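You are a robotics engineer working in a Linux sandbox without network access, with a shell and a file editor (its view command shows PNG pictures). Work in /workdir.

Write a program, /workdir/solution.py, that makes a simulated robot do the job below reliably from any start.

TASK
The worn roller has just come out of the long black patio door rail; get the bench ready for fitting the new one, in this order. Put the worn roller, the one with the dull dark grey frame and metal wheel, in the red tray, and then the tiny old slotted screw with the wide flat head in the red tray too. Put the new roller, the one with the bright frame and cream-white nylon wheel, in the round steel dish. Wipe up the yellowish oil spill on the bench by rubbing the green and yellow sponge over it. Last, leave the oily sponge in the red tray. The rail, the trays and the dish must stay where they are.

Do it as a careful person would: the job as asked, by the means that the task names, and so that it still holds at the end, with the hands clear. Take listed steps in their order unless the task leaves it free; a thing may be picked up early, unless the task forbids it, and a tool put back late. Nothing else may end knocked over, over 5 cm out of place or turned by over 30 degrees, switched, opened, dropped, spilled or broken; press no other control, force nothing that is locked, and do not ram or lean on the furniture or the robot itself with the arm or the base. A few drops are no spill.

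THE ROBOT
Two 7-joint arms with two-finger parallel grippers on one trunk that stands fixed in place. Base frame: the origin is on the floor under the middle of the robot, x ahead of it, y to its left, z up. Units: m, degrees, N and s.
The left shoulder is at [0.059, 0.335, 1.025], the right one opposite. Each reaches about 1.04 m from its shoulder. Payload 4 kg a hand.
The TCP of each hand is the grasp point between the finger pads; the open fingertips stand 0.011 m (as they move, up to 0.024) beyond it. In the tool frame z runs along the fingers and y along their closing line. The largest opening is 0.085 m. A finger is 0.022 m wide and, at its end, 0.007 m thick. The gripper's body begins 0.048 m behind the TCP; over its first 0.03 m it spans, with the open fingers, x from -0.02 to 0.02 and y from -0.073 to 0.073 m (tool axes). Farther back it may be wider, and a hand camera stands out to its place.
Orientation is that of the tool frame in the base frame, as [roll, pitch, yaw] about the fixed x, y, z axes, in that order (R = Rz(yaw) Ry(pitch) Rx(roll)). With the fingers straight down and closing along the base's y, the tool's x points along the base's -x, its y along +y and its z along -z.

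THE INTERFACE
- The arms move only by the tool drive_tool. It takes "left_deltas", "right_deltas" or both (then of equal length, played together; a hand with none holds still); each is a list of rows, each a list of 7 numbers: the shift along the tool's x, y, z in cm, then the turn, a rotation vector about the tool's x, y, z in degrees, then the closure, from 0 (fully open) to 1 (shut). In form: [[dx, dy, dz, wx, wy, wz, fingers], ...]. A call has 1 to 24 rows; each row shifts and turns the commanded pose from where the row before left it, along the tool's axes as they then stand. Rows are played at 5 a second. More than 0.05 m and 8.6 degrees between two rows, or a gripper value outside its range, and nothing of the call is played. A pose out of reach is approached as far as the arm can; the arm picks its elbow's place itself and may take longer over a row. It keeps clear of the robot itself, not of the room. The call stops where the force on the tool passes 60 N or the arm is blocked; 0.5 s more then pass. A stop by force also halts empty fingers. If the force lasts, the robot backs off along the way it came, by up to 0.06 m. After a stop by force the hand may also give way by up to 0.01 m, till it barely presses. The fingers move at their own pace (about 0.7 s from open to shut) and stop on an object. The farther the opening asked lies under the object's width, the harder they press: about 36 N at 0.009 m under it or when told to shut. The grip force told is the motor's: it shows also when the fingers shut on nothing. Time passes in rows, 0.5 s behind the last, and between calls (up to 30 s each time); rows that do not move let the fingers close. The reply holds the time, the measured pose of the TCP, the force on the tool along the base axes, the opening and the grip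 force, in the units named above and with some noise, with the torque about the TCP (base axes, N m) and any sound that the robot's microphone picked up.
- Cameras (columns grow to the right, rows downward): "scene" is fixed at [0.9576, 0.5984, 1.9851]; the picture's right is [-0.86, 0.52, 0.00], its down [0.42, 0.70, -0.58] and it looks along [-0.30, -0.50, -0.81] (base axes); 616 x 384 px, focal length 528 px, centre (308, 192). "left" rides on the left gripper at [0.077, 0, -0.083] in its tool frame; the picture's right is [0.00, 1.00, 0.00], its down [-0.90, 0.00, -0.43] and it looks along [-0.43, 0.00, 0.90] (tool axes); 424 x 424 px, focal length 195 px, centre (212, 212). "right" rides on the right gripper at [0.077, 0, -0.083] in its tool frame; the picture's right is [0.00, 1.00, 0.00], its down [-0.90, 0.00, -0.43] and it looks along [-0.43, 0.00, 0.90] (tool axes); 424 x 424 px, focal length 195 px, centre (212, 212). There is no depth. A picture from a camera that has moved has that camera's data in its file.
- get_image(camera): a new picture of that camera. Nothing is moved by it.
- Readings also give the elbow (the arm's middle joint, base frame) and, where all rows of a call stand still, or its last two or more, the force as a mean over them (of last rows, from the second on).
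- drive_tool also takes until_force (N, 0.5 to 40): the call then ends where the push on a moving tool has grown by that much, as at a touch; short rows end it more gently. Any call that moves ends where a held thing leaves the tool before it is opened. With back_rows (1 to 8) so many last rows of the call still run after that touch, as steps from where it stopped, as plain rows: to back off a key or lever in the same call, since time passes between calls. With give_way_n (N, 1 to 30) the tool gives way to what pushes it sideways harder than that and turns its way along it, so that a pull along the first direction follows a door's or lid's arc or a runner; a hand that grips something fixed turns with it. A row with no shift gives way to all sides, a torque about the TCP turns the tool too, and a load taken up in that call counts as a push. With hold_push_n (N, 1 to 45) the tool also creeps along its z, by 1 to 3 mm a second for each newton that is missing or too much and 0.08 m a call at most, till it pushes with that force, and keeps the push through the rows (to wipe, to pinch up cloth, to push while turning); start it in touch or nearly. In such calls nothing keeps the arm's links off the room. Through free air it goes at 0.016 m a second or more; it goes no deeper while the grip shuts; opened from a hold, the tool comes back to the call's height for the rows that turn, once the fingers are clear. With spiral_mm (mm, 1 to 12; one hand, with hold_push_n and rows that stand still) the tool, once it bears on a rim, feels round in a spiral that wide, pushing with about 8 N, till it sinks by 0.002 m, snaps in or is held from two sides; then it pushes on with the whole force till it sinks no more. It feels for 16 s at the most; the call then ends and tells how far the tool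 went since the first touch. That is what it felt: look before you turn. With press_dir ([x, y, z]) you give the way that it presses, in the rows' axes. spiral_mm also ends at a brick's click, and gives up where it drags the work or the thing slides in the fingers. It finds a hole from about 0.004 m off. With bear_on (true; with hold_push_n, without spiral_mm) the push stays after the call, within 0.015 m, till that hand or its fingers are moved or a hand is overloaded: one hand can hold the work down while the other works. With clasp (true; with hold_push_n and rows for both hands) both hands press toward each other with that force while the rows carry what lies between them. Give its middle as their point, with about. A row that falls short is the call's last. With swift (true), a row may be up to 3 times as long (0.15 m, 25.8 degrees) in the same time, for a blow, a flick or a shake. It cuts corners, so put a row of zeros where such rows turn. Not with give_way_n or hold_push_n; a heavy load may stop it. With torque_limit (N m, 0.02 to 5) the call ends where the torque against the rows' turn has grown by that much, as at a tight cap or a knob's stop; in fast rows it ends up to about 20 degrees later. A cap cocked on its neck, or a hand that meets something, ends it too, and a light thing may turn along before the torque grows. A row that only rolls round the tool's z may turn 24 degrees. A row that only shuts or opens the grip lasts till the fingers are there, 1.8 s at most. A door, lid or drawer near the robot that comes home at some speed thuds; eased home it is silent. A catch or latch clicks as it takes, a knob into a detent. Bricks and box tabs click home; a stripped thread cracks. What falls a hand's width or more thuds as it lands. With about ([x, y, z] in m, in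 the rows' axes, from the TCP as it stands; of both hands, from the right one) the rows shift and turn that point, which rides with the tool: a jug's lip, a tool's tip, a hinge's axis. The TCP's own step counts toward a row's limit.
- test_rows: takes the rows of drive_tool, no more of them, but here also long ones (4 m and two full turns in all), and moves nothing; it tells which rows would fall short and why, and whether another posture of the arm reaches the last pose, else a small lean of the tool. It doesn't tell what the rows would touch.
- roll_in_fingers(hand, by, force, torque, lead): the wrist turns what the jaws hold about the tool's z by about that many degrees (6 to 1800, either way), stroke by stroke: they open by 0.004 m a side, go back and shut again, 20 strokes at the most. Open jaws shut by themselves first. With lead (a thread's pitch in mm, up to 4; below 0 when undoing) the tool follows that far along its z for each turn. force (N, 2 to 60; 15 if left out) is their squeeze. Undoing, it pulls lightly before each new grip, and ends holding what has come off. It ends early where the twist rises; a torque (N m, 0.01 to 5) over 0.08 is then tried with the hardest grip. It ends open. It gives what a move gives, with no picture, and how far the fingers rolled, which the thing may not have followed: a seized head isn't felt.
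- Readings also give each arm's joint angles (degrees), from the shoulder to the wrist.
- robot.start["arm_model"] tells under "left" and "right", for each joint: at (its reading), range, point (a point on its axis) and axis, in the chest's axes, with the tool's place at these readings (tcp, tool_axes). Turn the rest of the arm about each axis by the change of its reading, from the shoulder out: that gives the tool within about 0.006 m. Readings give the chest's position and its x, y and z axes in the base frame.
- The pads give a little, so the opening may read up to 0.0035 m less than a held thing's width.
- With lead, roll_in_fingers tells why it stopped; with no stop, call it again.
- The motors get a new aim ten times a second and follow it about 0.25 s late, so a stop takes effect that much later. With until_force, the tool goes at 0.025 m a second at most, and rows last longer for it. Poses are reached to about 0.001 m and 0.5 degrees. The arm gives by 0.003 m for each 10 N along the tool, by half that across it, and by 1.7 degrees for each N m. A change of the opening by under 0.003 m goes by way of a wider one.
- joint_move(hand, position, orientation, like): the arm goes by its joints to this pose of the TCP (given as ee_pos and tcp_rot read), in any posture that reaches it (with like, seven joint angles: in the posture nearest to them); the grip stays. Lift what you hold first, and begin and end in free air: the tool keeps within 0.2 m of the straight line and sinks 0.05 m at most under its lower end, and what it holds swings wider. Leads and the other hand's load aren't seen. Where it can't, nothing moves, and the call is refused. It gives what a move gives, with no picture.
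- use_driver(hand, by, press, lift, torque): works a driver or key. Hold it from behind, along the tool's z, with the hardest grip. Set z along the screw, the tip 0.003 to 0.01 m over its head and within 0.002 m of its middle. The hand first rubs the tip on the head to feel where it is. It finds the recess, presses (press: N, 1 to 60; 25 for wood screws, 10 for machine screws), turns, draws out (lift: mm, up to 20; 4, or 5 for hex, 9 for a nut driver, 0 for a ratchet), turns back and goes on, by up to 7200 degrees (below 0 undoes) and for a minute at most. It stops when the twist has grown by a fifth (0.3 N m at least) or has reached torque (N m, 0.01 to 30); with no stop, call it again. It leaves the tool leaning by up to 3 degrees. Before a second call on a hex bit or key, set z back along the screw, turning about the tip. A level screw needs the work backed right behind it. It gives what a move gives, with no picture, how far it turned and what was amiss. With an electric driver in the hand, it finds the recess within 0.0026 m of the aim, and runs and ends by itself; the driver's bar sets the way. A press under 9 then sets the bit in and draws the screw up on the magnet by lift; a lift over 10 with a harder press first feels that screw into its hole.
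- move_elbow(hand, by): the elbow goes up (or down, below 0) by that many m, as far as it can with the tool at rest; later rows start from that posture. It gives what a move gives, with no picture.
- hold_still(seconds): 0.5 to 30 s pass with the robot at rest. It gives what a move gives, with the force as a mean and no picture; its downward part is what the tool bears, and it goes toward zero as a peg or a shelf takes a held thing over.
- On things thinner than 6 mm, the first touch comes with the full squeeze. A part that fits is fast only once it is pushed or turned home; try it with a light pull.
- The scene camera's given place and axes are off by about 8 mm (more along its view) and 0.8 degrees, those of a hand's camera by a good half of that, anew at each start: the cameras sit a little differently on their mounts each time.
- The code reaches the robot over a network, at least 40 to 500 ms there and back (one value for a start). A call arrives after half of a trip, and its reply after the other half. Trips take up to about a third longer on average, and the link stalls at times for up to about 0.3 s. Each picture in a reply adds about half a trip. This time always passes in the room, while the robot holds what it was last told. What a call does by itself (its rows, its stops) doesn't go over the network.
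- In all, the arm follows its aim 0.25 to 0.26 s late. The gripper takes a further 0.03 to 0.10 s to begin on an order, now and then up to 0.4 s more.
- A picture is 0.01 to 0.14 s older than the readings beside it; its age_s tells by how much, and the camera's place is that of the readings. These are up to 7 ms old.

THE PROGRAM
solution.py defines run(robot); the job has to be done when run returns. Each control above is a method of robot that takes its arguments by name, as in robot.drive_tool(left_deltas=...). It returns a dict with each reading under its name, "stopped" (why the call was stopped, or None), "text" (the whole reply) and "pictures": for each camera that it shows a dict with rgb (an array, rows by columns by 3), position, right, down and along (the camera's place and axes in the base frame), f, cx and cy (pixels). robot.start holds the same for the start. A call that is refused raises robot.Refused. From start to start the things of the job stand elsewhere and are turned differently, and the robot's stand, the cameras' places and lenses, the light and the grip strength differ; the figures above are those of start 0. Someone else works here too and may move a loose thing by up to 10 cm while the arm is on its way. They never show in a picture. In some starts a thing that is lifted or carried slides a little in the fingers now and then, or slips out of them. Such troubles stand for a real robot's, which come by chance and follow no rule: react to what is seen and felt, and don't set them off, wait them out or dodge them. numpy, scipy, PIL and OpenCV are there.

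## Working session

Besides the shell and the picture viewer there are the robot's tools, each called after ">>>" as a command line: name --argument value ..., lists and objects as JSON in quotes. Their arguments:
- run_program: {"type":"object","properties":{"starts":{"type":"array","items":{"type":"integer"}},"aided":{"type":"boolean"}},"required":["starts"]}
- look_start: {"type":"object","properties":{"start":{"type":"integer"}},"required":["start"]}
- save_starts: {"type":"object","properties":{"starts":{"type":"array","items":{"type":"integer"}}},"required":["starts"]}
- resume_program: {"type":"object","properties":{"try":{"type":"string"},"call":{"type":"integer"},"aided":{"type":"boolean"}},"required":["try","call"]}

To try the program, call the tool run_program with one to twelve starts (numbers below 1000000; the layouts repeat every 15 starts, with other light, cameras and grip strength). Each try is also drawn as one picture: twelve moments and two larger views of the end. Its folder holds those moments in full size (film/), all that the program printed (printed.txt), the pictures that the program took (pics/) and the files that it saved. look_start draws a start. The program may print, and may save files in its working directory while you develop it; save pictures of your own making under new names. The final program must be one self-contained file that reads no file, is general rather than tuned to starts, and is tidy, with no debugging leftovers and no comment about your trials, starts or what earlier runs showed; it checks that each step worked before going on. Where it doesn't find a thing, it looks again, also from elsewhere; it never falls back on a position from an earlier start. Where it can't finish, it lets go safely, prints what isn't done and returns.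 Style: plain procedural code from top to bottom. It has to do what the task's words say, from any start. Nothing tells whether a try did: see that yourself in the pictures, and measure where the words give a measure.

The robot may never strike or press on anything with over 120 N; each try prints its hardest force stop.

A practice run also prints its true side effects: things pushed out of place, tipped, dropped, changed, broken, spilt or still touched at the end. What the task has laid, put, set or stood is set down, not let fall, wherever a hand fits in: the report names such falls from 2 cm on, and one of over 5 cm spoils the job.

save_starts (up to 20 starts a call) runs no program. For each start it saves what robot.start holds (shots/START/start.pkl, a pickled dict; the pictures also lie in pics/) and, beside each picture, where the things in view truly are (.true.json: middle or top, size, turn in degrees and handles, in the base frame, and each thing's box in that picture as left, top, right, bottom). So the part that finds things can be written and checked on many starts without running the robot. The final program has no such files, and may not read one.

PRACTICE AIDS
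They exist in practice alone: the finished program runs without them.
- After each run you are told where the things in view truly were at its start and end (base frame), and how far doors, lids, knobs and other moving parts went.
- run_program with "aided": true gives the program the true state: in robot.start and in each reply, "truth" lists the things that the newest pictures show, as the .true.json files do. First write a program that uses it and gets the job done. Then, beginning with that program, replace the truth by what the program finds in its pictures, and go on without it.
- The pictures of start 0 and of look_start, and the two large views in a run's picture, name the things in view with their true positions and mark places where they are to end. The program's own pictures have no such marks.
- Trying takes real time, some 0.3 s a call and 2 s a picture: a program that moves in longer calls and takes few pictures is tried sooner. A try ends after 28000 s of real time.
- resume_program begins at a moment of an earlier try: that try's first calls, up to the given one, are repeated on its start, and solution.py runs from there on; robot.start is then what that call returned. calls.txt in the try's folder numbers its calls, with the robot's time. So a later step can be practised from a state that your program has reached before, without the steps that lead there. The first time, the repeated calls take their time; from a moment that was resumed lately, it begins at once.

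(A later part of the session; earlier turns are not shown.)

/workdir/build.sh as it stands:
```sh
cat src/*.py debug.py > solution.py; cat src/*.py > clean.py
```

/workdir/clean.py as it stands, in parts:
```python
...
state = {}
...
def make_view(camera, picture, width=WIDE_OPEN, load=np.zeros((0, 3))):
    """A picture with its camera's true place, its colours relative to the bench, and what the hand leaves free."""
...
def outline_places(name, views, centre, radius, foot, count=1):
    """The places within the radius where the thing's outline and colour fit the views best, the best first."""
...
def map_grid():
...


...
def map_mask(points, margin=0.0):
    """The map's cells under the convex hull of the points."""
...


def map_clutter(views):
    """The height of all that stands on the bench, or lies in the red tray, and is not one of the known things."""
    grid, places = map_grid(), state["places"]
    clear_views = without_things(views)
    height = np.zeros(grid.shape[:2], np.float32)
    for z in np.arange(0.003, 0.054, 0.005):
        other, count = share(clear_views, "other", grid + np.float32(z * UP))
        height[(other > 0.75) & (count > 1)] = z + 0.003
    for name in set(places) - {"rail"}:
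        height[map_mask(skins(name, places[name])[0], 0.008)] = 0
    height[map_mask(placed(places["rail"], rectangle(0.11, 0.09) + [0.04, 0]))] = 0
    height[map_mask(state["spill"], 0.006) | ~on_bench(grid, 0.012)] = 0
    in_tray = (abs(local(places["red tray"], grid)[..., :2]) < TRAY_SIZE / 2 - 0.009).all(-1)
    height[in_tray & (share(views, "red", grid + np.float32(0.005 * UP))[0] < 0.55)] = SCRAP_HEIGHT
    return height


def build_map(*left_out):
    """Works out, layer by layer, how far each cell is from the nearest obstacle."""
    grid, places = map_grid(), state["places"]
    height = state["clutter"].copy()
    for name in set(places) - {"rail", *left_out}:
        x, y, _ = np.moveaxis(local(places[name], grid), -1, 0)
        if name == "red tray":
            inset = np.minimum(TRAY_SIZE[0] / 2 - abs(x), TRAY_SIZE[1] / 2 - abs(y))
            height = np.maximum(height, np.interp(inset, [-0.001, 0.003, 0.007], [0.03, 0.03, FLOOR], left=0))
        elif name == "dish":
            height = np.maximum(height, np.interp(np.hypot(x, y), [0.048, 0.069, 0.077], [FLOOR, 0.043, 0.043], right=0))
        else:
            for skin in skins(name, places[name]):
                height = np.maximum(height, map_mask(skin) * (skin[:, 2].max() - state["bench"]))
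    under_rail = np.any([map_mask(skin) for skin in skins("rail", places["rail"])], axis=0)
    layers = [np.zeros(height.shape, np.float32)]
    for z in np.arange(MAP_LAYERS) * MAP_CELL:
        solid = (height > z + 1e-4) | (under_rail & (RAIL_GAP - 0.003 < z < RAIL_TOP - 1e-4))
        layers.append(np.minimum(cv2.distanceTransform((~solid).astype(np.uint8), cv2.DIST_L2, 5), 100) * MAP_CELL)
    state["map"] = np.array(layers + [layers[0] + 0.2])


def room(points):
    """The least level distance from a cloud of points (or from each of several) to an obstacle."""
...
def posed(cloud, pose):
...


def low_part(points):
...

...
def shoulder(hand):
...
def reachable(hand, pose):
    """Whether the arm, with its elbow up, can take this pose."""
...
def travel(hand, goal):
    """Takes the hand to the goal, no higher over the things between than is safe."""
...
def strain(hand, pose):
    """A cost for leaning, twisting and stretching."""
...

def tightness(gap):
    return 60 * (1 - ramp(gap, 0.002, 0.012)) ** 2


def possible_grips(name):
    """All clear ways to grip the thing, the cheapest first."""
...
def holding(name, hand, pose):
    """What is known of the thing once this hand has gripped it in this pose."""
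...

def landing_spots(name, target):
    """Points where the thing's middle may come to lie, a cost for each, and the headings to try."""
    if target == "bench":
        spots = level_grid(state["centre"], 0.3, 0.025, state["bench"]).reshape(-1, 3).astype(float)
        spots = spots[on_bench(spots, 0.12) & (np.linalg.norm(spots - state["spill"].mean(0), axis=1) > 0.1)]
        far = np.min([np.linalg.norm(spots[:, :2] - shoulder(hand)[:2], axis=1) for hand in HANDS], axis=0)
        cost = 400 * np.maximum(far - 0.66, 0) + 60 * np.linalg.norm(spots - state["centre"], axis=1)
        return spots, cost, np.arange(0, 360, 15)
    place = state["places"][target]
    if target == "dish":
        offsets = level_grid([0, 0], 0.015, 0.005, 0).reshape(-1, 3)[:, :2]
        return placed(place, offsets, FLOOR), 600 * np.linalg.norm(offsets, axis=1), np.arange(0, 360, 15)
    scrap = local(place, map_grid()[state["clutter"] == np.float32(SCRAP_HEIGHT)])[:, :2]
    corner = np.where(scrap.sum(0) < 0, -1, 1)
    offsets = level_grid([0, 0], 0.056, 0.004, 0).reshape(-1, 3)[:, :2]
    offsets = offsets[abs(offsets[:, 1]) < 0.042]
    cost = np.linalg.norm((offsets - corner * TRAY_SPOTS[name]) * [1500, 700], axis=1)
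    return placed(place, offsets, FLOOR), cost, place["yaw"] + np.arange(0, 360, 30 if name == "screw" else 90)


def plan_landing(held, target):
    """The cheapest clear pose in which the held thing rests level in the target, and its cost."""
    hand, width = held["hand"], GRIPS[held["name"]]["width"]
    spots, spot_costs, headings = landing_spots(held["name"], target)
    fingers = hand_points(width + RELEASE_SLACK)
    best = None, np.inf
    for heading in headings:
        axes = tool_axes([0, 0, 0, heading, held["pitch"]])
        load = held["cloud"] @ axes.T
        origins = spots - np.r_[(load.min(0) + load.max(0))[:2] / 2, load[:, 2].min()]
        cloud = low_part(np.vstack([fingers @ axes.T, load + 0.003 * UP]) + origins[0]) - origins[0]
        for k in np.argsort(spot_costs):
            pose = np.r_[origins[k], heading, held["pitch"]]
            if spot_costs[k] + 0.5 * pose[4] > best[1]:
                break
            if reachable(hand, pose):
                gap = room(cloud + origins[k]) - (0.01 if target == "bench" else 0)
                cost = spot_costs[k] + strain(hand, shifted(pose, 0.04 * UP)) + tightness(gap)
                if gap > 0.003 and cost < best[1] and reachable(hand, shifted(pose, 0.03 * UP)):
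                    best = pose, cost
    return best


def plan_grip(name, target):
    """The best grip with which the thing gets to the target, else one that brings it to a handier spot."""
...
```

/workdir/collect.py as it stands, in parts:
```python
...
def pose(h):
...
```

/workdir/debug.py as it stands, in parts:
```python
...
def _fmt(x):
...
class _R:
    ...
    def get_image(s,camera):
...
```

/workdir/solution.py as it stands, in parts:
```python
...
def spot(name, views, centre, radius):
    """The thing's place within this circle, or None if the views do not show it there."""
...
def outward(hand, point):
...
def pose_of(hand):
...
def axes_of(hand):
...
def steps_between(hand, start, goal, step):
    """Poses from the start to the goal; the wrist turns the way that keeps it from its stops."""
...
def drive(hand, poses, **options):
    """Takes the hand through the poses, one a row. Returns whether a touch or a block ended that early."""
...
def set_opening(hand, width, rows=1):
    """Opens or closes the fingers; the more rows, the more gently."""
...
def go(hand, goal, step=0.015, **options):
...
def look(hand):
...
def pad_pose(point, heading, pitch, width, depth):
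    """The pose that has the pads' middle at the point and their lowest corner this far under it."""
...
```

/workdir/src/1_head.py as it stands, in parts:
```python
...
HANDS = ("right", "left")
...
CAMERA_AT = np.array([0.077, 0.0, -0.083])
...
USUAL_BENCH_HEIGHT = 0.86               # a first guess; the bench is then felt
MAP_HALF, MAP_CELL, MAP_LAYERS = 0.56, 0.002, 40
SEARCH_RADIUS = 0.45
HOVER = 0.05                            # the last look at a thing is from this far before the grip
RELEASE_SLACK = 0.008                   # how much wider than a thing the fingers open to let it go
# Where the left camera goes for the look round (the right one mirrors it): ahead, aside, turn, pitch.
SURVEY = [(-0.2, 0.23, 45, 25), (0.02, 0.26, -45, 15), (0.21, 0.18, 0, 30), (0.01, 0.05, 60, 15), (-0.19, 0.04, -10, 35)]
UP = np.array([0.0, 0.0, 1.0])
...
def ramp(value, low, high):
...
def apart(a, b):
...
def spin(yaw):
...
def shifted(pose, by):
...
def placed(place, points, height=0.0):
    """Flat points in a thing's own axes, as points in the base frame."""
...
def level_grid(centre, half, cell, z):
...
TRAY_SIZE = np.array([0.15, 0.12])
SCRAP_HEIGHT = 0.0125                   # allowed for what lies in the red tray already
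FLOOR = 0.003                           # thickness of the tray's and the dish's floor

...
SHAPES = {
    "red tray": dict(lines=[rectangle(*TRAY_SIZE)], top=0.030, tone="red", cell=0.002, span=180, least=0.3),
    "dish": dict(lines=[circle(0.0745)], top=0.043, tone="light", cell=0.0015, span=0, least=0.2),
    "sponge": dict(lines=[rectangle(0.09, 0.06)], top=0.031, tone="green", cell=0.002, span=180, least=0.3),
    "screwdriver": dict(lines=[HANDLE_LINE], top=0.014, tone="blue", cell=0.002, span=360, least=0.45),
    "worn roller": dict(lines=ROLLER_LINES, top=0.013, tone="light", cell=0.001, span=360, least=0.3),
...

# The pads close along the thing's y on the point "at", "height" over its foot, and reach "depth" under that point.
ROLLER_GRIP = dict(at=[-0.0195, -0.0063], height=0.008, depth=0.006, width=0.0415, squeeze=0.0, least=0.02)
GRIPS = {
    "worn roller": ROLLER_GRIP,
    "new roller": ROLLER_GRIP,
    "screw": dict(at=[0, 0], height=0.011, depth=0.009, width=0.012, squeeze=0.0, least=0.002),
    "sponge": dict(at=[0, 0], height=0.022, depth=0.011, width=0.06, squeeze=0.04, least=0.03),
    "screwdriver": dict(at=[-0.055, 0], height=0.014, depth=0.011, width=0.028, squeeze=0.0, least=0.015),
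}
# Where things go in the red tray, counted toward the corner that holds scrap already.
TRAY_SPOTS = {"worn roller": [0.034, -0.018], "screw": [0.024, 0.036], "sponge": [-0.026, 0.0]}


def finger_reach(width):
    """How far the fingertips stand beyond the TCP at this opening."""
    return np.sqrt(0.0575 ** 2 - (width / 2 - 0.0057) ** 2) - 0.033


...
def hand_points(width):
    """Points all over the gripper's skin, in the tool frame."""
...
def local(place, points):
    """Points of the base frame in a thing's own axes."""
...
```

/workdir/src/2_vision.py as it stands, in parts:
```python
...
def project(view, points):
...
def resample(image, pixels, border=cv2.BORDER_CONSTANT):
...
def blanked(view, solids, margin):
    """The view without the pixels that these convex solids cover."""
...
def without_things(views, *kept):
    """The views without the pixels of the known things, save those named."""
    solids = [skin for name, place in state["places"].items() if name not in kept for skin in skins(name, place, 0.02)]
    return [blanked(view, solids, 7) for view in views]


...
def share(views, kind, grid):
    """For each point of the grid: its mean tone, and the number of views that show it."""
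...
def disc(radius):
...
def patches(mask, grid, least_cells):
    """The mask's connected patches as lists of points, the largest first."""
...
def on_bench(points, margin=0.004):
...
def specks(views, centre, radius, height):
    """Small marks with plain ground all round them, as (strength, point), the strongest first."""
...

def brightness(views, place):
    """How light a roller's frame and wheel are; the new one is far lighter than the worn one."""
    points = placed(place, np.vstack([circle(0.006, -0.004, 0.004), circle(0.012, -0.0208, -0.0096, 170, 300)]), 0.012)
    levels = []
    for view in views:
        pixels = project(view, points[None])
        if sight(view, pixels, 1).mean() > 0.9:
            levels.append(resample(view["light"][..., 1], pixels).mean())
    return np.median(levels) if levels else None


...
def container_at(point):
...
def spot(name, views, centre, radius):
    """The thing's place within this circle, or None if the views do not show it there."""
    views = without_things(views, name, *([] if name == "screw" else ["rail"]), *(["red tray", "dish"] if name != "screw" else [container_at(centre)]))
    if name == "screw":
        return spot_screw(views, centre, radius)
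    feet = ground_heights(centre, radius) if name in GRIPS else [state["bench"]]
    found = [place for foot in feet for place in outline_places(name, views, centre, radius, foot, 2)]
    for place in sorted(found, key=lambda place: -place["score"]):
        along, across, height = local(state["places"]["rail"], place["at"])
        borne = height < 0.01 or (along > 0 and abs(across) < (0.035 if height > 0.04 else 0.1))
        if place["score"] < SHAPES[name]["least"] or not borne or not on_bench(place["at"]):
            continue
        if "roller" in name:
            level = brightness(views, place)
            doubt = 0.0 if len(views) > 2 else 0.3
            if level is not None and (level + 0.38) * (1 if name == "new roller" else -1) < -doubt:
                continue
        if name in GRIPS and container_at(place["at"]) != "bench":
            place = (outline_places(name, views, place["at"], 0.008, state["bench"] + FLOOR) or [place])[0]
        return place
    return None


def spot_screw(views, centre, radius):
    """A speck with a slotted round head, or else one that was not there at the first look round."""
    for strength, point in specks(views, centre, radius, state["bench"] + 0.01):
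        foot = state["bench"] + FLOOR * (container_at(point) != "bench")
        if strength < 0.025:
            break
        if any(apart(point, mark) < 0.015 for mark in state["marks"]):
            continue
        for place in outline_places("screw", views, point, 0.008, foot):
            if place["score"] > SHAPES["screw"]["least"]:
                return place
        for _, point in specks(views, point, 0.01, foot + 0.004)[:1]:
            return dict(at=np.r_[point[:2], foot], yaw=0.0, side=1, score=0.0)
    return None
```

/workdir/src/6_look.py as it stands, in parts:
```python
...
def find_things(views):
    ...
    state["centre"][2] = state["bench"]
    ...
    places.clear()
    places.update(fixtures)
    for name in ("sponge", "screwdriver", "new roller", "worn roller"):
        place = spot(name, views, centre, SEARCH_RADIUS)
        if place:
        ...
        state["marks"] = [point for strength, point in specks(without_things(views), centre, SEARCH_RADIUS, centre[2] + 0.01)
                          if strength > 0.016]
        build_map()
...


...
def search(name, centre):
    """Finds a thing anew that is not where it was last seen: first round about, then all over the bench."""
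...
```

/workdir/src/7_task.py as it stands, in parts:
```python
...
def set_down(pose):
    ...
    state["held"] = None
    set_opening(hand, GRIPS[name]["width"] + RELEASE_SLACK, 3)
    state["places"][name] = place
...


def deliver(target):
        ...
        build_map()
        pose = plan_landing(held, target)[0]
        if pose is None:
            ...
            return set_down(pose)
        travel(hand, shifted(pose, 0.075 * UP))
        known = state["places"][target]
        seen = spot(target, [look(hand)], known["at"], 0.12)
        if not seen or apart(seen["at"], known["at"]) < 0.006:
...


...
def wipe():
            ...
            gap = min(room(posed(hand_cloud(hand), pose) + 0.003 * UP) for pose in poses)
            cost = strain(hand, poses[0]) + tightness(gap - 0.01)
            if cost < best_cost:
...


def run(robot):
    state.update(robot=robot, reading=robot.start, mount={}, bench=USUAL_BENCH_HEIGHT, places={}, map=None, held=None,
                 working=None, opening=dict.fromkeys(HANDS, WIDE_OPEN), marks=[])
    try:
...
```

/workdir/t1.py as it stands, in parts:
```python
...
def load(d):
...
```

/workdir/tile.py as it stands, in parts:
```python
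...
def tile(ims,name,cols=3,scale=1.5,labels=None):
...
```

View /workdir/runs/009_start0/film.png

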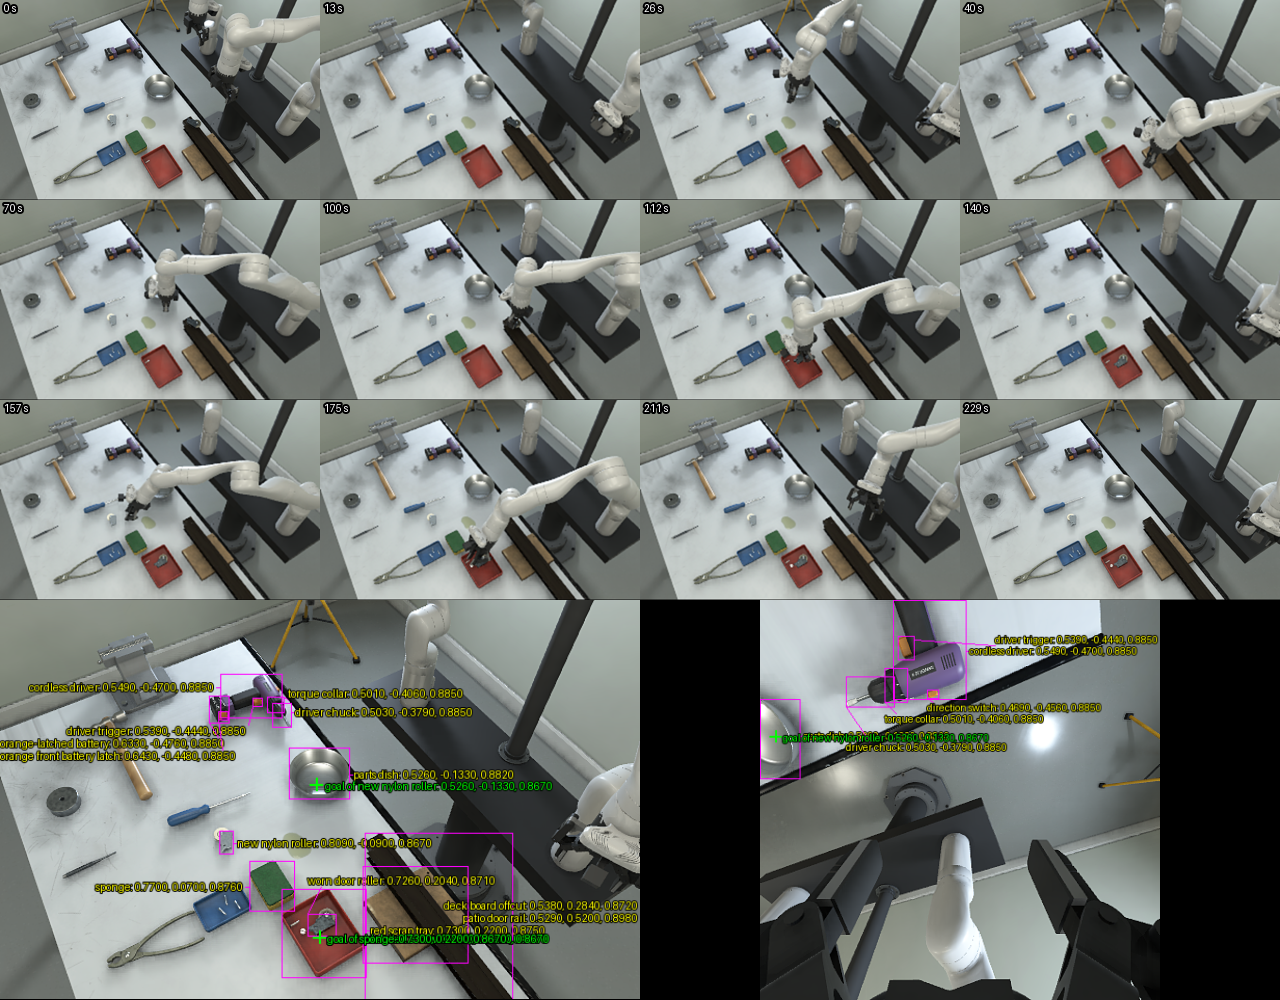

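```bash
cd /workdir && cat > dbg.py <<'E'
import pickle,glob,sys,time
from clean import *
import clean
from tile import tile
np.set_printoptions(precision=4,suppress=True,linewidth=200)
def rundir(r): return sorted(glob.glob(f'/workdir/runs/{r}' if '_' in str(r) else f'/workdir/runs/*_start{r}'))[-1]
_C={}
def D(r):
    if r not in _C: _C.clear(); _C[r]=pickle.load(open(rundir(r)+'/dbg.pkl','rb'))
    return _C[r]
def V(r,n,restore=True):
    d=D(r); p=d['pics'][n]
    if restore:
        state.update(d['state']); m=state['mount']; state.update(pickle.loads(p['state'])); state['mount']=m; state['reading']=p['reading']; state['map']=None
    return make_view(p['cam'],p,p.get('width',0.085),p.get('load',np.zeros((0,3))))
def show(r,ns,cols=4,scale=1,mask=False):
    ims=[]
    for n in ns:
        v=V(r,n); im=v['picture']['rgb'].copy()
        if mask: im[cv2.morphologyEx(v['free'],cv2.MORPH_GRADIENT,np.ones((2,2)))>0]=(0,255,0)
        ims.append(im)
    tile(ims,'o1',cols,scale,list(ns))
if __name__=='__main__':
    ns=[int(x) for x in sys.argv[2:]]; show(sys.argv[1],ns,min(4,len(ns)),1 if len(ns)<=8 else 0.8,True)
E
python dbg.py 0 13 14 19 20; python - <<'E'
from dbg import *
for n in (13,19):
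    v=V(0,n); print(outline_places('red tray',[v],state['places']['red tray']['at'],0.12,0.86,3))
E
```

```text
[{'at': array([0.7295, 0.2195, 0.86  ]), 'side': 1, 'score': np.float64(0.24826054264636155), 'yaw': np.float64(89.99425707658543)}, {'at': array([0.7145, 0.2345, 0.86  ]), 'side': 1, 'score': np.float64(0.24762936989819748), 'yaw': np.float64(0.04334909408981957)}, {'at': array([0.7145, 0.266 , 0.86  ]), 'side': 1, 'score': np.float64(0.12820418062154382), 'yaw': np.float64(5.8641951312665697e-05)}]
[]
```

View /workdir/v/o1.png

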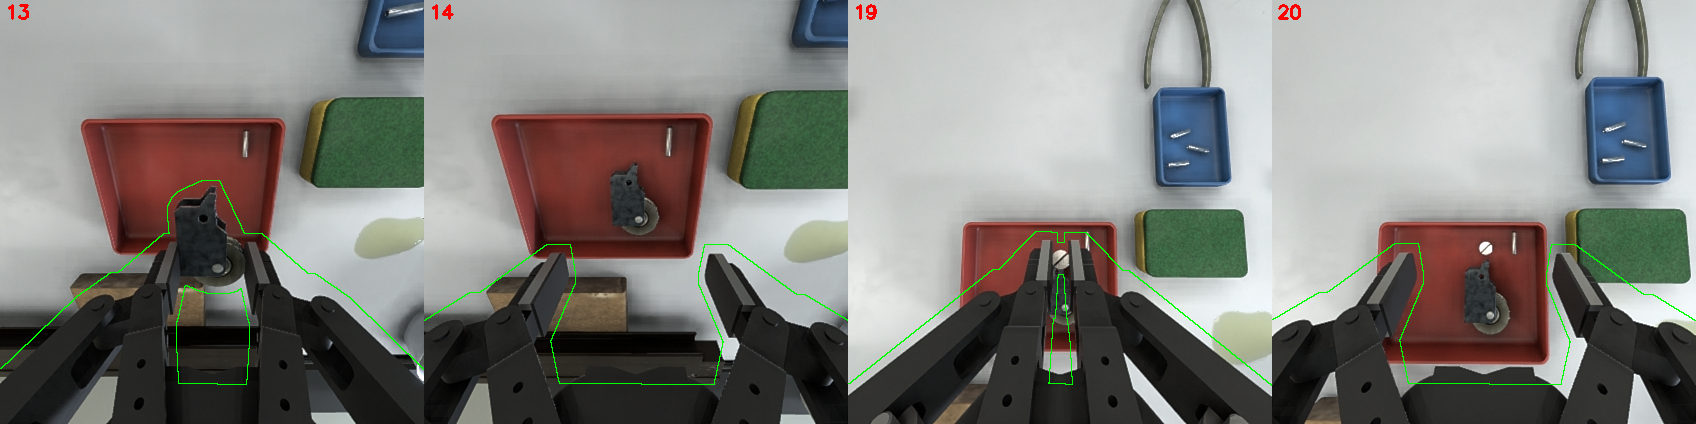

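```bash
cd /workdir && cat > ed.py <<'E'
import glob
def sub(a,b):
    hits=[f for f in glob.glob('/workdir/src/*.py') if a in open(f).read()]
    assert len(hits)==1 and open(hits[0]).read().count(a)==1,(hits,a)
    s=open(hits[0]).read(); open(hits[0],'w').write(s.replace(a,b))
def fn(name,text):
    """replace a whole top-level function"""
    import re
    for f in glob.glob('/workdir/src/*.py'):
        s=open(f).read(); m=re.search(r'^def %s\(.*?(?=^\S|\Z)'%name,s,re.S|re.M)
        if m:
            open(f,'w').write(s[:m.start()]+(text.strip('\n')+'\n\n\n' if text else '')+s[m.end():]); return
    raise KeyError(name)
E
python - <<'E'
from ed import *
sub("FLOOR = 0.003 ","FLOOR = 0.004 ")
sub("SCRAP_HEIGHT = 0.0125 ","SCRAP_HEIGHT = 0.012  ")
sub('''    in_tray = (abs(local(places["red tray"], grid)[..., :2]) < TRAY_SIZE / 2 - 0.009).all(-1)
    height[in_tray & (share(views, "red", grid + np.float32(0.005 * UP))[0] < 0.55)] = SCRAP_HEIGHT
''','')
sub("stands on the bench, or lies in the red tray, and is","stands on the bench and is")
sub('''    under_rail = np.any(''','''    for skin in scrap_skins():
        height[map_mask(skin, 0.002)] = SCRAP_HEIGHT
    under_rail = np.any(''')
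sub('''    scrap = local(place, map_grid()[state["clutter"] == np.float32(SCRAP_HEIGHT)])[:, :2]
    corner = np.where(scrap.sum(0) < 0, -1, 1)
''','''    corner = np.where(sum(piece.sum(0) for piece in state["scrap"]) < 0, -1, 1)
''')
sub('''    return [blanked(view, solids, 7) for view in views]
''','''    return [blanked(view, solids + scrap_skins(), 7) for view in views]


def scrap_skins():
    """What lay in the red tray from the start."""
    return [np.vstack([placed(state["places"]["red tray"], piece, z) for z in (FLOOR, SCRAP_HEIGHT)])
            for piece in state["scrap"]]
''')
sub('''    places.update(fixtures)
''','''    places.update(fixtures)
    state["scrap"] = [local(places["red tray"], lump)[:, :2] for lump in lumps_in_tray(views)]
''')
sub('''def brightness(''','''def lumps_in_tray(views):
    """The patches of the red tray's floor that something covers, the largest first."""
    tray = state["places"]["red tray"]
    grid = level_grid(tray["at"], 0.1, 0.001, state["bench"] + FLOOR + 0.003)
    red, count = share(views, "red", grid)
    inside = (abs(local(tray, grid)[..., :2]) < TRAY_SIZE / 2 - 0.008).all(-1)
    return patches(cv2.morphologyEx((inside & (red < 0.5) & (count > 0)).astype(np.uint8), cv2.MORPH_OPEN, disc(1)), grid, 30)


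def brightness(''')
sub('''    views = without_things(views, name, *([] if name == "screw" else ["rail"]), *(["red tray", "dish"] if name != "screw" else [container_at(centre)]))
    if name == "screw":
        return spot_screw(views, centre, radius)
''','''    if name == "screw":
        return spot_screw(views, centre, radius)
    views = without_things(views, name, "rail", "red tray", "dish")
''')
fn('spot_screw','''
def spot_screw(views, centre, radius):
    """A speck with a slotted round head, or else one that was not there at the first look round."""
    points = [point for strength, point in specks(without_things(views, "screw"), centre, radius, state["bench"] + 0.01)
              if strength > 0.024 and all(apart(point, mark) > 0.015 for mark in state["marks"])]
    points += [lump.mean(0) for lump in lumps_in_tray(without_things(views, "screw", "red tray"))
               if len(lump) < 450 and apart(lump.mean(0), centre) < radius]
    for point in points:
        foot = state["bench"] + FLOOR * (container_at(point) != "bench")
        clear_views = without_things(views, "screw", container_at(point))
        if state["clutter"][map_mask(point[None], 0.008)].any():
            continue
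        for place in outline_places("screw", clear_views, point, 0.008, foot):
            if place["score"] > SHAPES["screw"]["least"]:
                return place
        if container_at(point) == "bench":
            point = next((low for _, low in specks(clear_views, point, 0.01, foot + 0.004)), point)
        return dict(at=np.r_[point[:2], foot], yaw=0.0, side=1, score=0.0)
    return None
''')
sub("marks=[])","marks=[], scrap=[])")
sub("if strength > 0.016]","if strength > 0.02]")
sub('''        travel(hand, shifted(pose, 0.075 * UP))
        known = state["places"][target]
''','''        known, lookout = state["places"][target], shifted(pose, 0.075 * UP)
        eye = posed(CAMERA_AT, lookout)
        ahead = (eye[2] - known["at"][2] - 0.03) * np.tan(np.radians(0.8 * pose[4] - 3))
        travel(hand, shifted(lookout, (known["at"] - eye - spin(pose[3]) @ [ahead, 0, 0]) * [1, 1, 0]))
''')
sub('''        wipe()
''','''        wipe()
        robot.get_image(camera="scene")
''')
E
sh build.sh; cat > tr.sh <<'E'
d=$(ls -d runs/*_start$1 | tail -1); grep -v -e brightness -e '< travel' -e 'places {' -e oil_patches -e '< specks' $d/trace.txt | sed -n "/${2:-move_to}/,/${3:-ZZZ}/p" | sed -e 's/the force on the tool changed.*/touch/; s/  */ /g; s/until_force/uf/; s/ drive//; s/stopped in//; s/(\w* hand)//; s/side=1 //' | cut -c1-170
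E
```

```text
(no output)
```

>>> run_program --starts '[0]' --aided true

```text
start 0: the program ran to its end; ended at 224 s after 100 calls; force stops 0; side effects: sponge was laid on the spill, not wiped over it; picture: runs/010_start0/film.png
truly, at the start (base frame, m): worn door roller middle [0.518, 0.133, 0.918], turned -70.0 degrees; red scrap tray middle [0.73, 0.22, 0.875], turned -90.0 degrees; new nylon roller middle [0.809, -0.09, 0.867], turned 63.0 degrees; parts dish middle [0.526, -0.133, 0.882], turned 87.0 degrees; sponge middle [0.77, 0.07, 0.876]; worn wheel at the rail's vice end middle [0.502, 0.149, 0.918], turned to 0.0 degrees (shut 0.0, open 360.0); deck board offcut middle [0.538, 0.284, 0.872], turned -90.0 degrees; driver chuck middle [0.503, -0.379, 0.885], turned to -0.0 degrees (shut 0.0, open 360.0); patio door rail middle [0.529, 0.52, 0.898], turned -90.0 degrees; torque collar middle [0.501, -0.406, 0.885], turned to 80.0 degrees (shut 0.0, open 240.0)
truly, at the end (base frame, m): worn door roller middle [0.723, 0.2, 0.871], turned -1.0 degrees; red scrap tray middle [0.73, 0.22, 0.875], turned -90.0 degrees; old slotted screw middle [0.766, 0.195, 0.872], turned -46.0 degrees; new nylon roller middle [0.529, -0.121, 0.871], turned 42.0 degrees; parts dish middle [0.526, -0.133, 0.882], turned 87.0 degrees; sponge middle [0.77, 0.07, 0.876]; direction switch middle [0.469, -0.456, 0.885], slid to 0.014 (shut 0.0, open 0.014); torque collar middle [0.501, -0.406, 0.885], turned to 80.0 degrees (shut 0.0, open 240.0); patio door rail middle [0.529, 0.52, 0.898], turned -90.0 degrees; driver chuck middle [0.503, -0.379, 0.885], turned to -0.0 degrees (shut 0.0, open 360.0); cordless driver middle [0.549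, -0.47, 0.885], turned 86.0 degrees; driver trigger middle [0.539, -0.444, 0.885], slid to -0.0 (shut 0.0, open 0.008); deck board offcut middle [0.538, 0.284, 0.872], turned -90.0 degrees; orange-latched battery middle [0.633, -0.476, 0.885], turned 86.0 degrees; orange front battery latch middle [0.643, -0.448, 0.885], turned to -0.0 degrees (shut 0.0, open 7.0)
truly, parts that move: worn wheel at the rail's vice end turns from 0 (shut) to 360 (open) degrees: 0 at the start, 0 to 1.6 on the way, 1.5 at the end; driver chuck turns from 0 (shut) to 360 (open) degrees: -0 at the start, -0 to -0 on the way, -0 at the end; torque collar turns from 0 (shut) to 240 (open) degrees: 80 at the start, 80 to 80 on the way, 80 at the end; direction switch slides from 0 (shut) to 14 (open) mm: 14 at the start, 14 to 14 on the way, 14 at the end; driver trigger slides from 0 (shut) to 8 (open) mm: -0 at the start, -0 to -0 on the way, -0 at the end; orange front battery latch turns from 0 (shut) to 7 (open) degrees: -0 at the start, -0 to -0 on the way, -0 at the end; nylon roller wheel turns from 0 (shut) to 360 (open) degrees: -0 at the start, -0 to 5.6 on the way, 5.6 at the end; pliers handle turns from 0 (shut) to 26 (open) degrees: 11 at the start, 11 to 11 on the way, 11 at the end
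Stopped: no grip on the sponge
```

```bash
cd /workdir && sh tr.sh 0 'move_to new' | grep -v '^ #.*None$' | tail -32; python - <<'E'
from dbg import *
ims=[]
P=D(0)['pics']
for n,name,z in((13,'red tray',.864),(14,'red tray',.864),(14,'red tray',.89),(len(P)-1,'dish',.864)):
    v=V(0,n); t=state['places'][name]; g=level_grid(t['at'],0.1,0.0005,z); im=(np.exp(resample(v['light'],project(v,g)))*(330 if name!='dish' else 170)).clip(0,255).astype(np.uint8)
    for k in range(0,401,20):
        for j in range(0,401,20): im[k,j]=(0,255,0)
    ims.append(im)
tile(ims,'o1',4,1.1)
E
```

```text
 > close_on new roller {hand=right pose=[ 0.8035 -0.1141 0.8866 62.4507 20. ] opening=0.0695 way=[-0.1582 -0.3032 0.9397] cost=25.59 goal=dish}
 #83 right 3 t 194.1 [0.7945, -0.1266, 0.9342] F [0.7, -0.1, 0.1] w 0.0705 g 0.0 
 #84 right 1 t 195.1 [0.7958, -0.129, 0.9329] F [0.0, 0.2, 0.4] w 0.0699 g 0.1 
 #85 right 6 uf=5 t 197.1 [0.801, -0.1218, 0.9049] F [1.1, 0.2, 0.2] w 0.0699 g 0.2 
 #86 right 1 uf=6 t 198.0 [0.8007, -0.12, 0.9056] F [0.2, 0.4, 0.7] w 0.0699 g 0.1 
 #87 right 6 uf=4 t 200.0 [0.8034, -0.1141, 0.8871] F [0.5, 0.5, -0.1] w 0.0705 g 0.1 
 #88 right 6 t 202.3 [0.803, -0.1137, 0.8871] F [0.3, 0.6, -1.5] w 0.0416 g 35.8 
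 #89 right 6 t 204.2 [0.7962, -0.1284, 0.937] F [0.0, 0.1, -0.9] w 0.0416 g 35.7 
 < close_on => True (14.3s)
 < pick_up => dish (31.4s)
 > deliver dish
 #90 right 13 t 207.9 [0.4641, -0.1951, 0.9645] F [0.3, -0.4, -0.8] w 0.0416 g 35.4 
 #91 pic v23 right
 < spot dish [v23] [ 0.526 -0.1326 0.8597] 0.12 => {at=[ 0.5259 -0.1331 0.8597] score=0.563 yaw=0} 
 > set_down [ 0.516 -0.1402 0.8911 45. 20.4003]
 #92 right 4 t 209.8 [0.5159, -0.1389, 0.9363] F [-0.6, 0.2, -0.9] w 0.0416 g 35.3 
 #93 right 1 uf=6 t 210.7 [0.516, -0.1403, 0.9361] F [-0.3, 0.9, -0.6] w 0.0416 g 34.8 
 #94 right 7 uf=4 t 212.9 [0.5157, -0.1416, 0.9029] F [-0.3, 0.3, 0.2] w 0.0416 g 34.6 
 #95 right 8 uf=3 t 215.1 [0.5176, -0.14, 0.892] F [0.0, 1.0, 0.6] w 0.0416 g 35.2  row 8 : touch
 #96 right 5 t 216.9 [0.5175, -0.1401, 0.892] F [-0.8, -0.3, 0.0] w 0.0498 g 0.1 
 #97 right 6 t 218.8 [0.5176, -0.1399, 0.9521] F [-0.4, 0.6, 0.1] w 0.0498 g 0.1 
 < set_down => {at=[ 0.5304 -0.1189 0.8648] yaw=45.44 score=0} (14.4s)
 < deliver => {at=[ 0.5304 -0.1189 0.8648] yaw=45.44 score=0} (22.0s)
 > rests_in new roller dish
 #98 right 3 t 220.5 [0.5174, -0.1397, 0.9517] F [-0.4, 1.3, 0.2] w 0.0851 g 0.0 
 #99 pic v24 right
 < spot new roller [v24] [ 0.5304 -0.1189 0.8648] 0.035 => {at=[ 0.5294 -0.12 0.8637] score=0.4806 yaw=42.35} 
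 < rests_in => True 
< move_to => None (56.3s)
> pick_up sponge red tray
 < plan_grip sponge red tray => None 
 #100 right 12 t 224.3 [0.3583, -0.4549, 1.1647] F [0.2, 0.2, 0.0] w 0.0851 g 0.0 
```

View /workdir/v/o1.png

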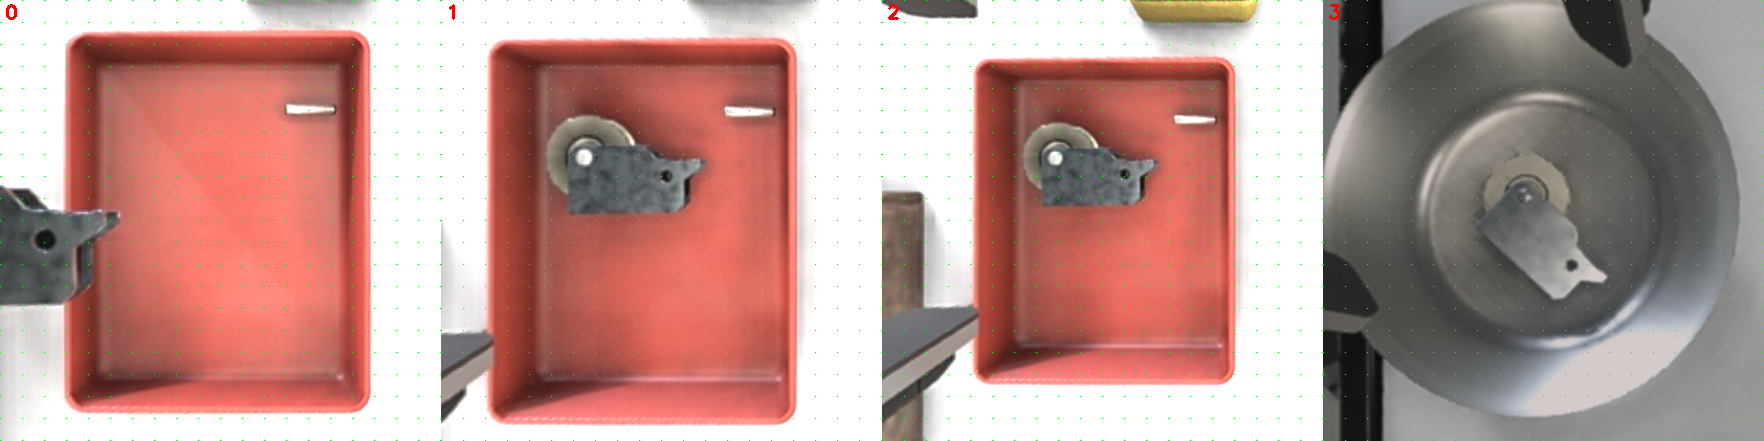

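```bash
cd /workdir && python - <<'E'
from ed import *
sub("np.interp(inset, [-0.001, 0.003, 0.007], [0.03, 0.03, FLOOR], left=0)","np.interp(inset, [-0.001, 0.004], [0.03, 0.03], left=0, right=FLOOR)")
s=open('src/1_head.py').read()
a=s.index('# The pads close'); b=s.index('\n\ndef finger_reach')
s=s[:a]+'''# The pads close along the thing's y on the point "at", "height" over its foot, and reach "depth" under that point.
# They are told to close to "squeeze", hold nothing under "least", and let go by opening to "release".
ROLLER_GRIP = dict(at=[-0.0195, -0.0063], height=0.008, depth=0.0055, width=0.0415, squeeze=0, least=0.02, release=0.047)
GRIPS = {
    "worn roller": ROLLER_GRIP,
    "new roller": ROLLER_GRIP,
    "screw": dict(at=[0, 0], height=0.011, depth=0.009, width=0.012, squeeze=0, least=0.002, release=0.02),
    "sponge": dict(at=[0, 0], height=0.023, depth=0.009, width=0.06, squeeze=0.04, least=0.03, release=0.062),
    "screwdriver": dict(at=[-0.055, 0], height=0.014, depth=0.011, width=0.028, squeeze=0, least=0.015, release=0.036),
}
'''+s[b:]
s=s.replace("RELEASE_SLACK = 0.008                   # how much wider than a thing the fingers open to let it go\n","")
open('src/1_head.py','w').write(s)
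sub('GRIPS[name]["width"] + RELEASE_SLACK','GRIPS[name]["release"]')
fn('tightness','''
def tightness(gap):
    return 80 * (1 - ramp(gap, 0.0, 0.012)) ** 3
''')
fn('landing_spots','''
def landing_spots(name, target, load):
    """Points where the middle of the load may come to lie, and a cost for each."""
    if target == "bench":
        spots = level_grid(state["centre"], 0.3, 0.025, state["bench"]).reshape(-1, 3).astype(float)
        spots = spots[on_bench(spots, 0.12) & (np.linalg.norm(spots - state["spill"].mean(0), axis=1) > 0.1)]
        far = np.min([np.linalg.norm(spots[:, :2] - shoulder(hand)[:2], axis=1) for hand in HANDS], axis=0)
        return spots, 400 * np.maximum(far - 0.66, 0) + 60 * np.linalg.norm(spots - state["centre"], axis=1)
    place = state["places"][target]
    if target == "dish":
        offsets = level_grid([0, 0], 0.015, 0.005, 0).reshape(-1, 3)[:, :2]
        return placed(place, offsets, FLOOR), 600 * np.linalg.norm(offsets, axis=1)
    # The small things go to the end of the tray that holds scrap already; the other end is kept for the sponge.
    corner = np.where(sum(piece.sum(0) for piece in state["scrap"]) < 0, -1, 1)
    half = np.ptp((load @ spin(place["yaw"]))[:, :2], axis=0) / 2
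    offsets = level_grid([0, 0], 0.06, 0.002, 0).reshape(-1, 3)[:, :2]
    offsets = offsets[(abs(offsets) < TRAY_SIZE / 2 - half).all(1)]
    along, across = (offsets * corner).T
    if name == "sponge":
        cost = 300 * (along + 0.04) + 300 * abs(across)
    else:
        cost = 5000 * np.maximum(0.012 + half[0] - along, 0) + 700 * abs(across - (0.036 if name == "screw" else -0.02))
    return placed(place, offsets, FLOOR), cost
''')
fn('plan_landing','''
def plan_landing(held, target):
    """The cheapest clear pose in which the held thing rests level in the target, and its cost."""
    hand, fingers = held["hand"], hand_points(GRIPS[held["name"]]["release"])
    best, best_cost = None, np.inf
    for heading in state["places"]["red tray"]["yaw"] + np.arange(0, 360, 15):
        turned = np.r_[0, 0, 0, heading, held["pitch"]]
        load = posed(held["cloud"], turned)
        spots, costs = landing_spots(held["name"], target, load)
        origins = spots - np.r_[(load.min(0) + load.max(0))[:2] / 2, load[:, 2].min()]
        origins, costs = origins[np.argsort(costs)[:500]], np.sort(costs)[:500]
        if not any(reachable(hand, shifted(turned, origin)) for origin in origins[::20]):
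            continue
        cloud = low_part(np.vstack([posed(fingers, turned), load + 0.002 * UP]) + origins[0]) - origins[0]
        gaps = room(cloud + origins[:, None]) - (0.012 if target == "bench" else 0)
        costs = np.where(gaps > 0.001, costs + tightness(gaps), np.inf)
        for k in np.argsort(costs)[:60]:
            pose = shifted(turned, origins[k])
            if costs[k] < best_cost and reachable(hand, pose) and reachable(hand, shifted(pose, 0.035 * UP)):
                cost = costs[k] + strain(hand, shifted(pose, 0.035 * UP))
                if cost < best_cost:
                    best, best_cost = pose, cost
    return best, best_cost
''')
sub("MAP_LAYERS = 0.56, 0.002, 40","MAP_LAYERS = 0.56, 0.002, 30")
E
sh build.sh; python - <<'E'
from dbg import *
v=V(0,24); t=time.time(); print(plan_grip('sponge','red tray'),time.time()-t, len(possible_grips('sponge')))
g=possible_grips('sponge')[0]; print(plan_landing(holding('sponge',g['hand'],g['pose']),'red tray'))
v=V(0,11); t=time.time(); g=plan_grip('worn roller','red tray'); print(g,time.time()-t);print(plan_landing(holding('worn roller',g['hand'],g['pose']),'red tray'))
build_map()
tile([(state['clutter']*4000).T[::-1,::-1],((state['map']==0).sum(0)*8.).T[::-1,::-1]],'o1',2,1.4)
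E
```

```text
None 0.1963653564453125 0Traceback (most recent call last):
  File "<stdin>", line 3, in <module>
IndexError: list index out of range
```

View /workdir/v/o1.png

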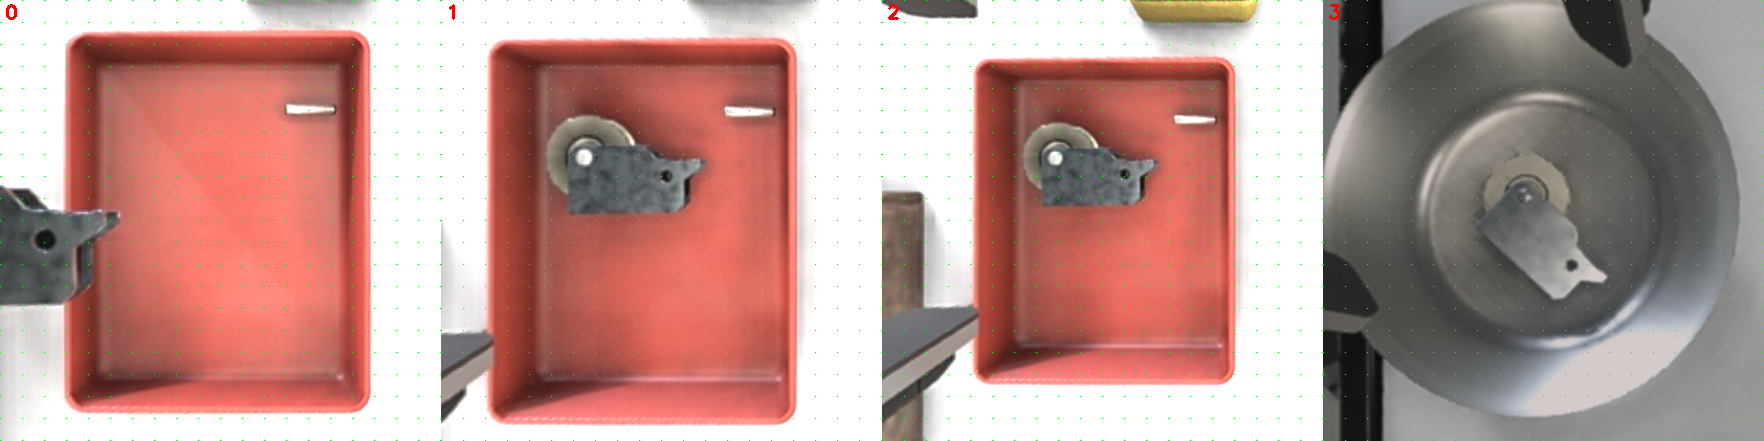

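```bash
cd /workdir && cat > exphead.py <<'E'

def _restore(robot,d,n):
    d=_pk.load(open('/workdir/runs/'+d+'/dbg.pkl','rb')); state.update(d['state']); state.update(_pk.loads(d['pics'][n]['state'])); state.update(robot=robot,reading=d['pics'][n]['reading']); build_map()
def _tr(robot,name,cam='scene'):
    t=[t for t in robot.get_image(camera=cam)['truth'] if name in t['name']]
    return [(x['centre'],x.get('yaw'),x.get('tilt'),x['size']) for x in t]
E
cat > exp.py <<'E'
def _drag(robot,name,hand,q,pitch,opening,shift,turn,force,tn):
    place=state['places'][name]; top=placed(place,q,SHAPES[name]['top'])[0]
    pose=pad_pose(top,outward(hand,top),pitch,opening,0.0005)
    set_opening(hand,opening); travel(hand,shifted(pose,0.02*UP)); print(_tr(robot,tn,hand))
    go(hand,shifted(pose,-0.014*UP),0.002,until_force=3); here=pose_of(hand); print('sink',here[2]-pose[2])
    end=pad_pose(top+shift,pose[3]+turn,pitch,opening,0.0005); end[2]=here[2]
    drive(hand,[here]*3+steps_between(hand,here,end,0.006),hold_push_n=force,press_dir=(-UP@axes_of(hand)).tolist())
    print(state['reading']['text'][-300:] if 0 else '',pose_of(hand)-end,state['reading'][hand+'_wrist_force'])
    _tr(robot,tn,hand)
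    go(hand,shifted(pose_of(hand),0.05*UP)); set_opening(hand,0.085); print(_tr(robot,tn,hand))
    state['places'][name]=spot(name,[look(hand)],place['at']+shift,0.08); print(_fmt(state['places'][name]))
def _run(robot):
    _restore(robot,'010_start0',11)
    _drag(robot,'sponge','left',[0,0],20,0.03,np.array([-0.05,0,0]),0,5,'sponge')
    _drag(robot,'sponge','left',[0,0],55,0.03,np.array([-0.02,0,0]),40,5,'sponge')
    _drag(robot,'new roller','right',[-0.009,0],55,0.005,np.array([-0.03,-0.03,0]),0,3,'nylon roller')
    _drag(robot,'new roller','right',[-0.009,0],55,0.005,np.array([0.04,0,0]),-35,3,'nylon roller')
E
cat > bexp.sh <<'E'
cat src/*.py debug.py exphead.py exp.py > solution.py
E
sh bexp.sh; grep 'pic v11' runs/010_start0/trace.txt; sed -n 30,34p runs/010_start0/calls.txt | cut -c1-100
```

```text
    #32 pic v11 left
30 88.4 s drive_tool
31 90.4 s drive_tool
32 90.6 s get_image
33 93.0 s drive_tool
34 93.2 s get_image
```

>>> resume_program --try "010_start0" --call 32 --aided true

```text
start 0: the program ran to its end; ended at 96 s after 3 calls; force stops 0; side effects: sponge was laid on the spill, not wiped over it; picture: runs/011_start0/film.png
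truly, at the start (base frame, m): worn door roller middle [0.518, 0.133, 0.918], turned -70.0 degrees; red scrap tray middle [0.73, 0.22, 0.875], turned -90.0 degrees; new nylon roller middle [0.809, -0.09, 0.867], turned 63.0 degrees; parts dish middle [0.526, -0.133, 0.882], turned 87.0 degrees; sponge middle [0.77, 0.07, 0.876]; worn wheel at the rail's vice end middle [0.502, 0.149, 0.918], turned to 0.0 degrees (shut 0.0, open 360.0); deck board offcut middle [0.538, 0.284, 0.872], turned -90.0 degrees; driver chuck middle [0.503, -0.379, 0.885], turned to -0.0 degrees (shut 0.0, open 360.0); patio door rail middle [0.529, 0.52, 0.898], turned -90.0 degrees; torque collar middle [0.501, -0.406, 0.885], turned to 80.0 degrees (shut 0.0, open 240.0)
truly, at the end (base frame, m): worn door roller middle [0.518, 0.133, 0.918], turned -70.0 degrees; red scrap tray middle [0.73, 0.22, 0.875], turned -90.0 degrees; old slotted screw middle [0.737, -0.081, 0.868], turned -77.0 degrees; new nylon roller middle [0.809, -0.09, 0.867], turned 63.0 degrees; parts dish middle [0.526, -0.133, 0.882], turned 87.0 degrees; sponge middle [0.77, 0.07, 0.876]; new hollow rivet middle [0.856, 0.068, 0.866], turned -172.0 degrees; old hollow rivet middle [0.77, 0.17, 0.866], turned -90.0 degrees; new hollow rivet middle [0.873, 0.045, 0.866], turned 166.0 degrees; blue parts tray middle [0.885, 0.055, 0.868], turned 0.0 degrees; new hollow rivet middle [0.891, 0.064, 0.866], turned -160.0 degrees; nylon roller wheel middle [0.808, -0.113, 0.867], turned to -0.0 degrees (shut 0.0, open 360.0); worn wheel at the rail's vice end middle [0.502, 0.149, 0.918], turned to 0.0 degrees (shut 0.0, open 360.0); flat screwdriver middle [0.801, -0.195, 0.873], turned 173.0 degrees; slip-joint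 pliers middle [1.043, 0.044, 0.866], turned 0.0 degrees; pliers handle middle [1.055, 0.068, 0.864], turned to 11.0 degrees (shut 0.0, open 26.0)
truly, parts that move: worn wheel at the rail's vice end turns from 0 (shut) to 360 (open) degrees: 0 at the start, 0 to 0 on the way, 0 at the end; driver chuck turns from 0 (shut) to 360 (open) degrees: -0 at the start, -0 to -0 on the way, -0 at the end; torque collar turns from 0 (shut) to 240 (open) degrees: 80 at the start, 80 to 80 on the way, 80 at the end; direction switch slides from 0 (shut) to 14 (open) mm: 14 at the start, 14 to 14 on the way, 14 at the end; driver trigger slides from 0 (shut) to 8 (open) mm: -0 at the start, -0 to -0 on the way, -0 at the end; orange front battery latch turns from 0 (shut) to 7 (open) degrees: -0 at the start, -0 to -0 on the way, -0 at the end; nylon roller wheel turns from 0 (shut) to 360 (open) degrees: -0 at the start, -0 to -0 on the way, -0 at the end; pliers handle turns from 0 (shut) to 26 (open) degrees: 11 at the start, 11 to 11 on the way, 11 at the end
Traceback (most recent call last):
  File "solution.py", line 1307, in run
    try: _run(_R(robot))
         ~~~~^^^^^^^^^^^
  File "solution.py", line 1330, in _run
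    _drag(robot,'sponge','left',[0,0],20,0.03,np.array([-0.05,0,0]),0,5,'sponge')
    ~~~~~^^^^^^^^^^^^^^^^^^^^^^^^^^^^^^^^^^^^^^^^^^^^^^^^^^^^^^^^^^^^^^^^^^^^^^^^
  File "solution.py", line 1320, in _drag
    set_opening(hand,opening); travel(hand,shifted(pose,0.02*UP)); print(_tr(robot,tn,hand))
                                                                         ~~~^^^^^^^^^^^^^^^
  File "solution.py", line 1316, in _tr
    return [(x['centre'],x.get('yaw'),x.get('tilt'),x['size']) for x in t]
                                                    ~^^^^^^^^
KeyError: 'size'
```

```bash
cd /workdir && sed -i "s/x\['size'\]/x.get('size')/; s/if name in t\['name'\]/if t['name'].endswith(name)/" exphead.py; sh bexp.sh; wc -l src/*
```

```text
  213 src/1_head.py
  373 src/2_vision.py
   74 src/3_map.py
  164 src/4_motion.py
  120 src/5_plan.py
  151 src/6_look.py
  161 src/7_task.py
 1256 total
```

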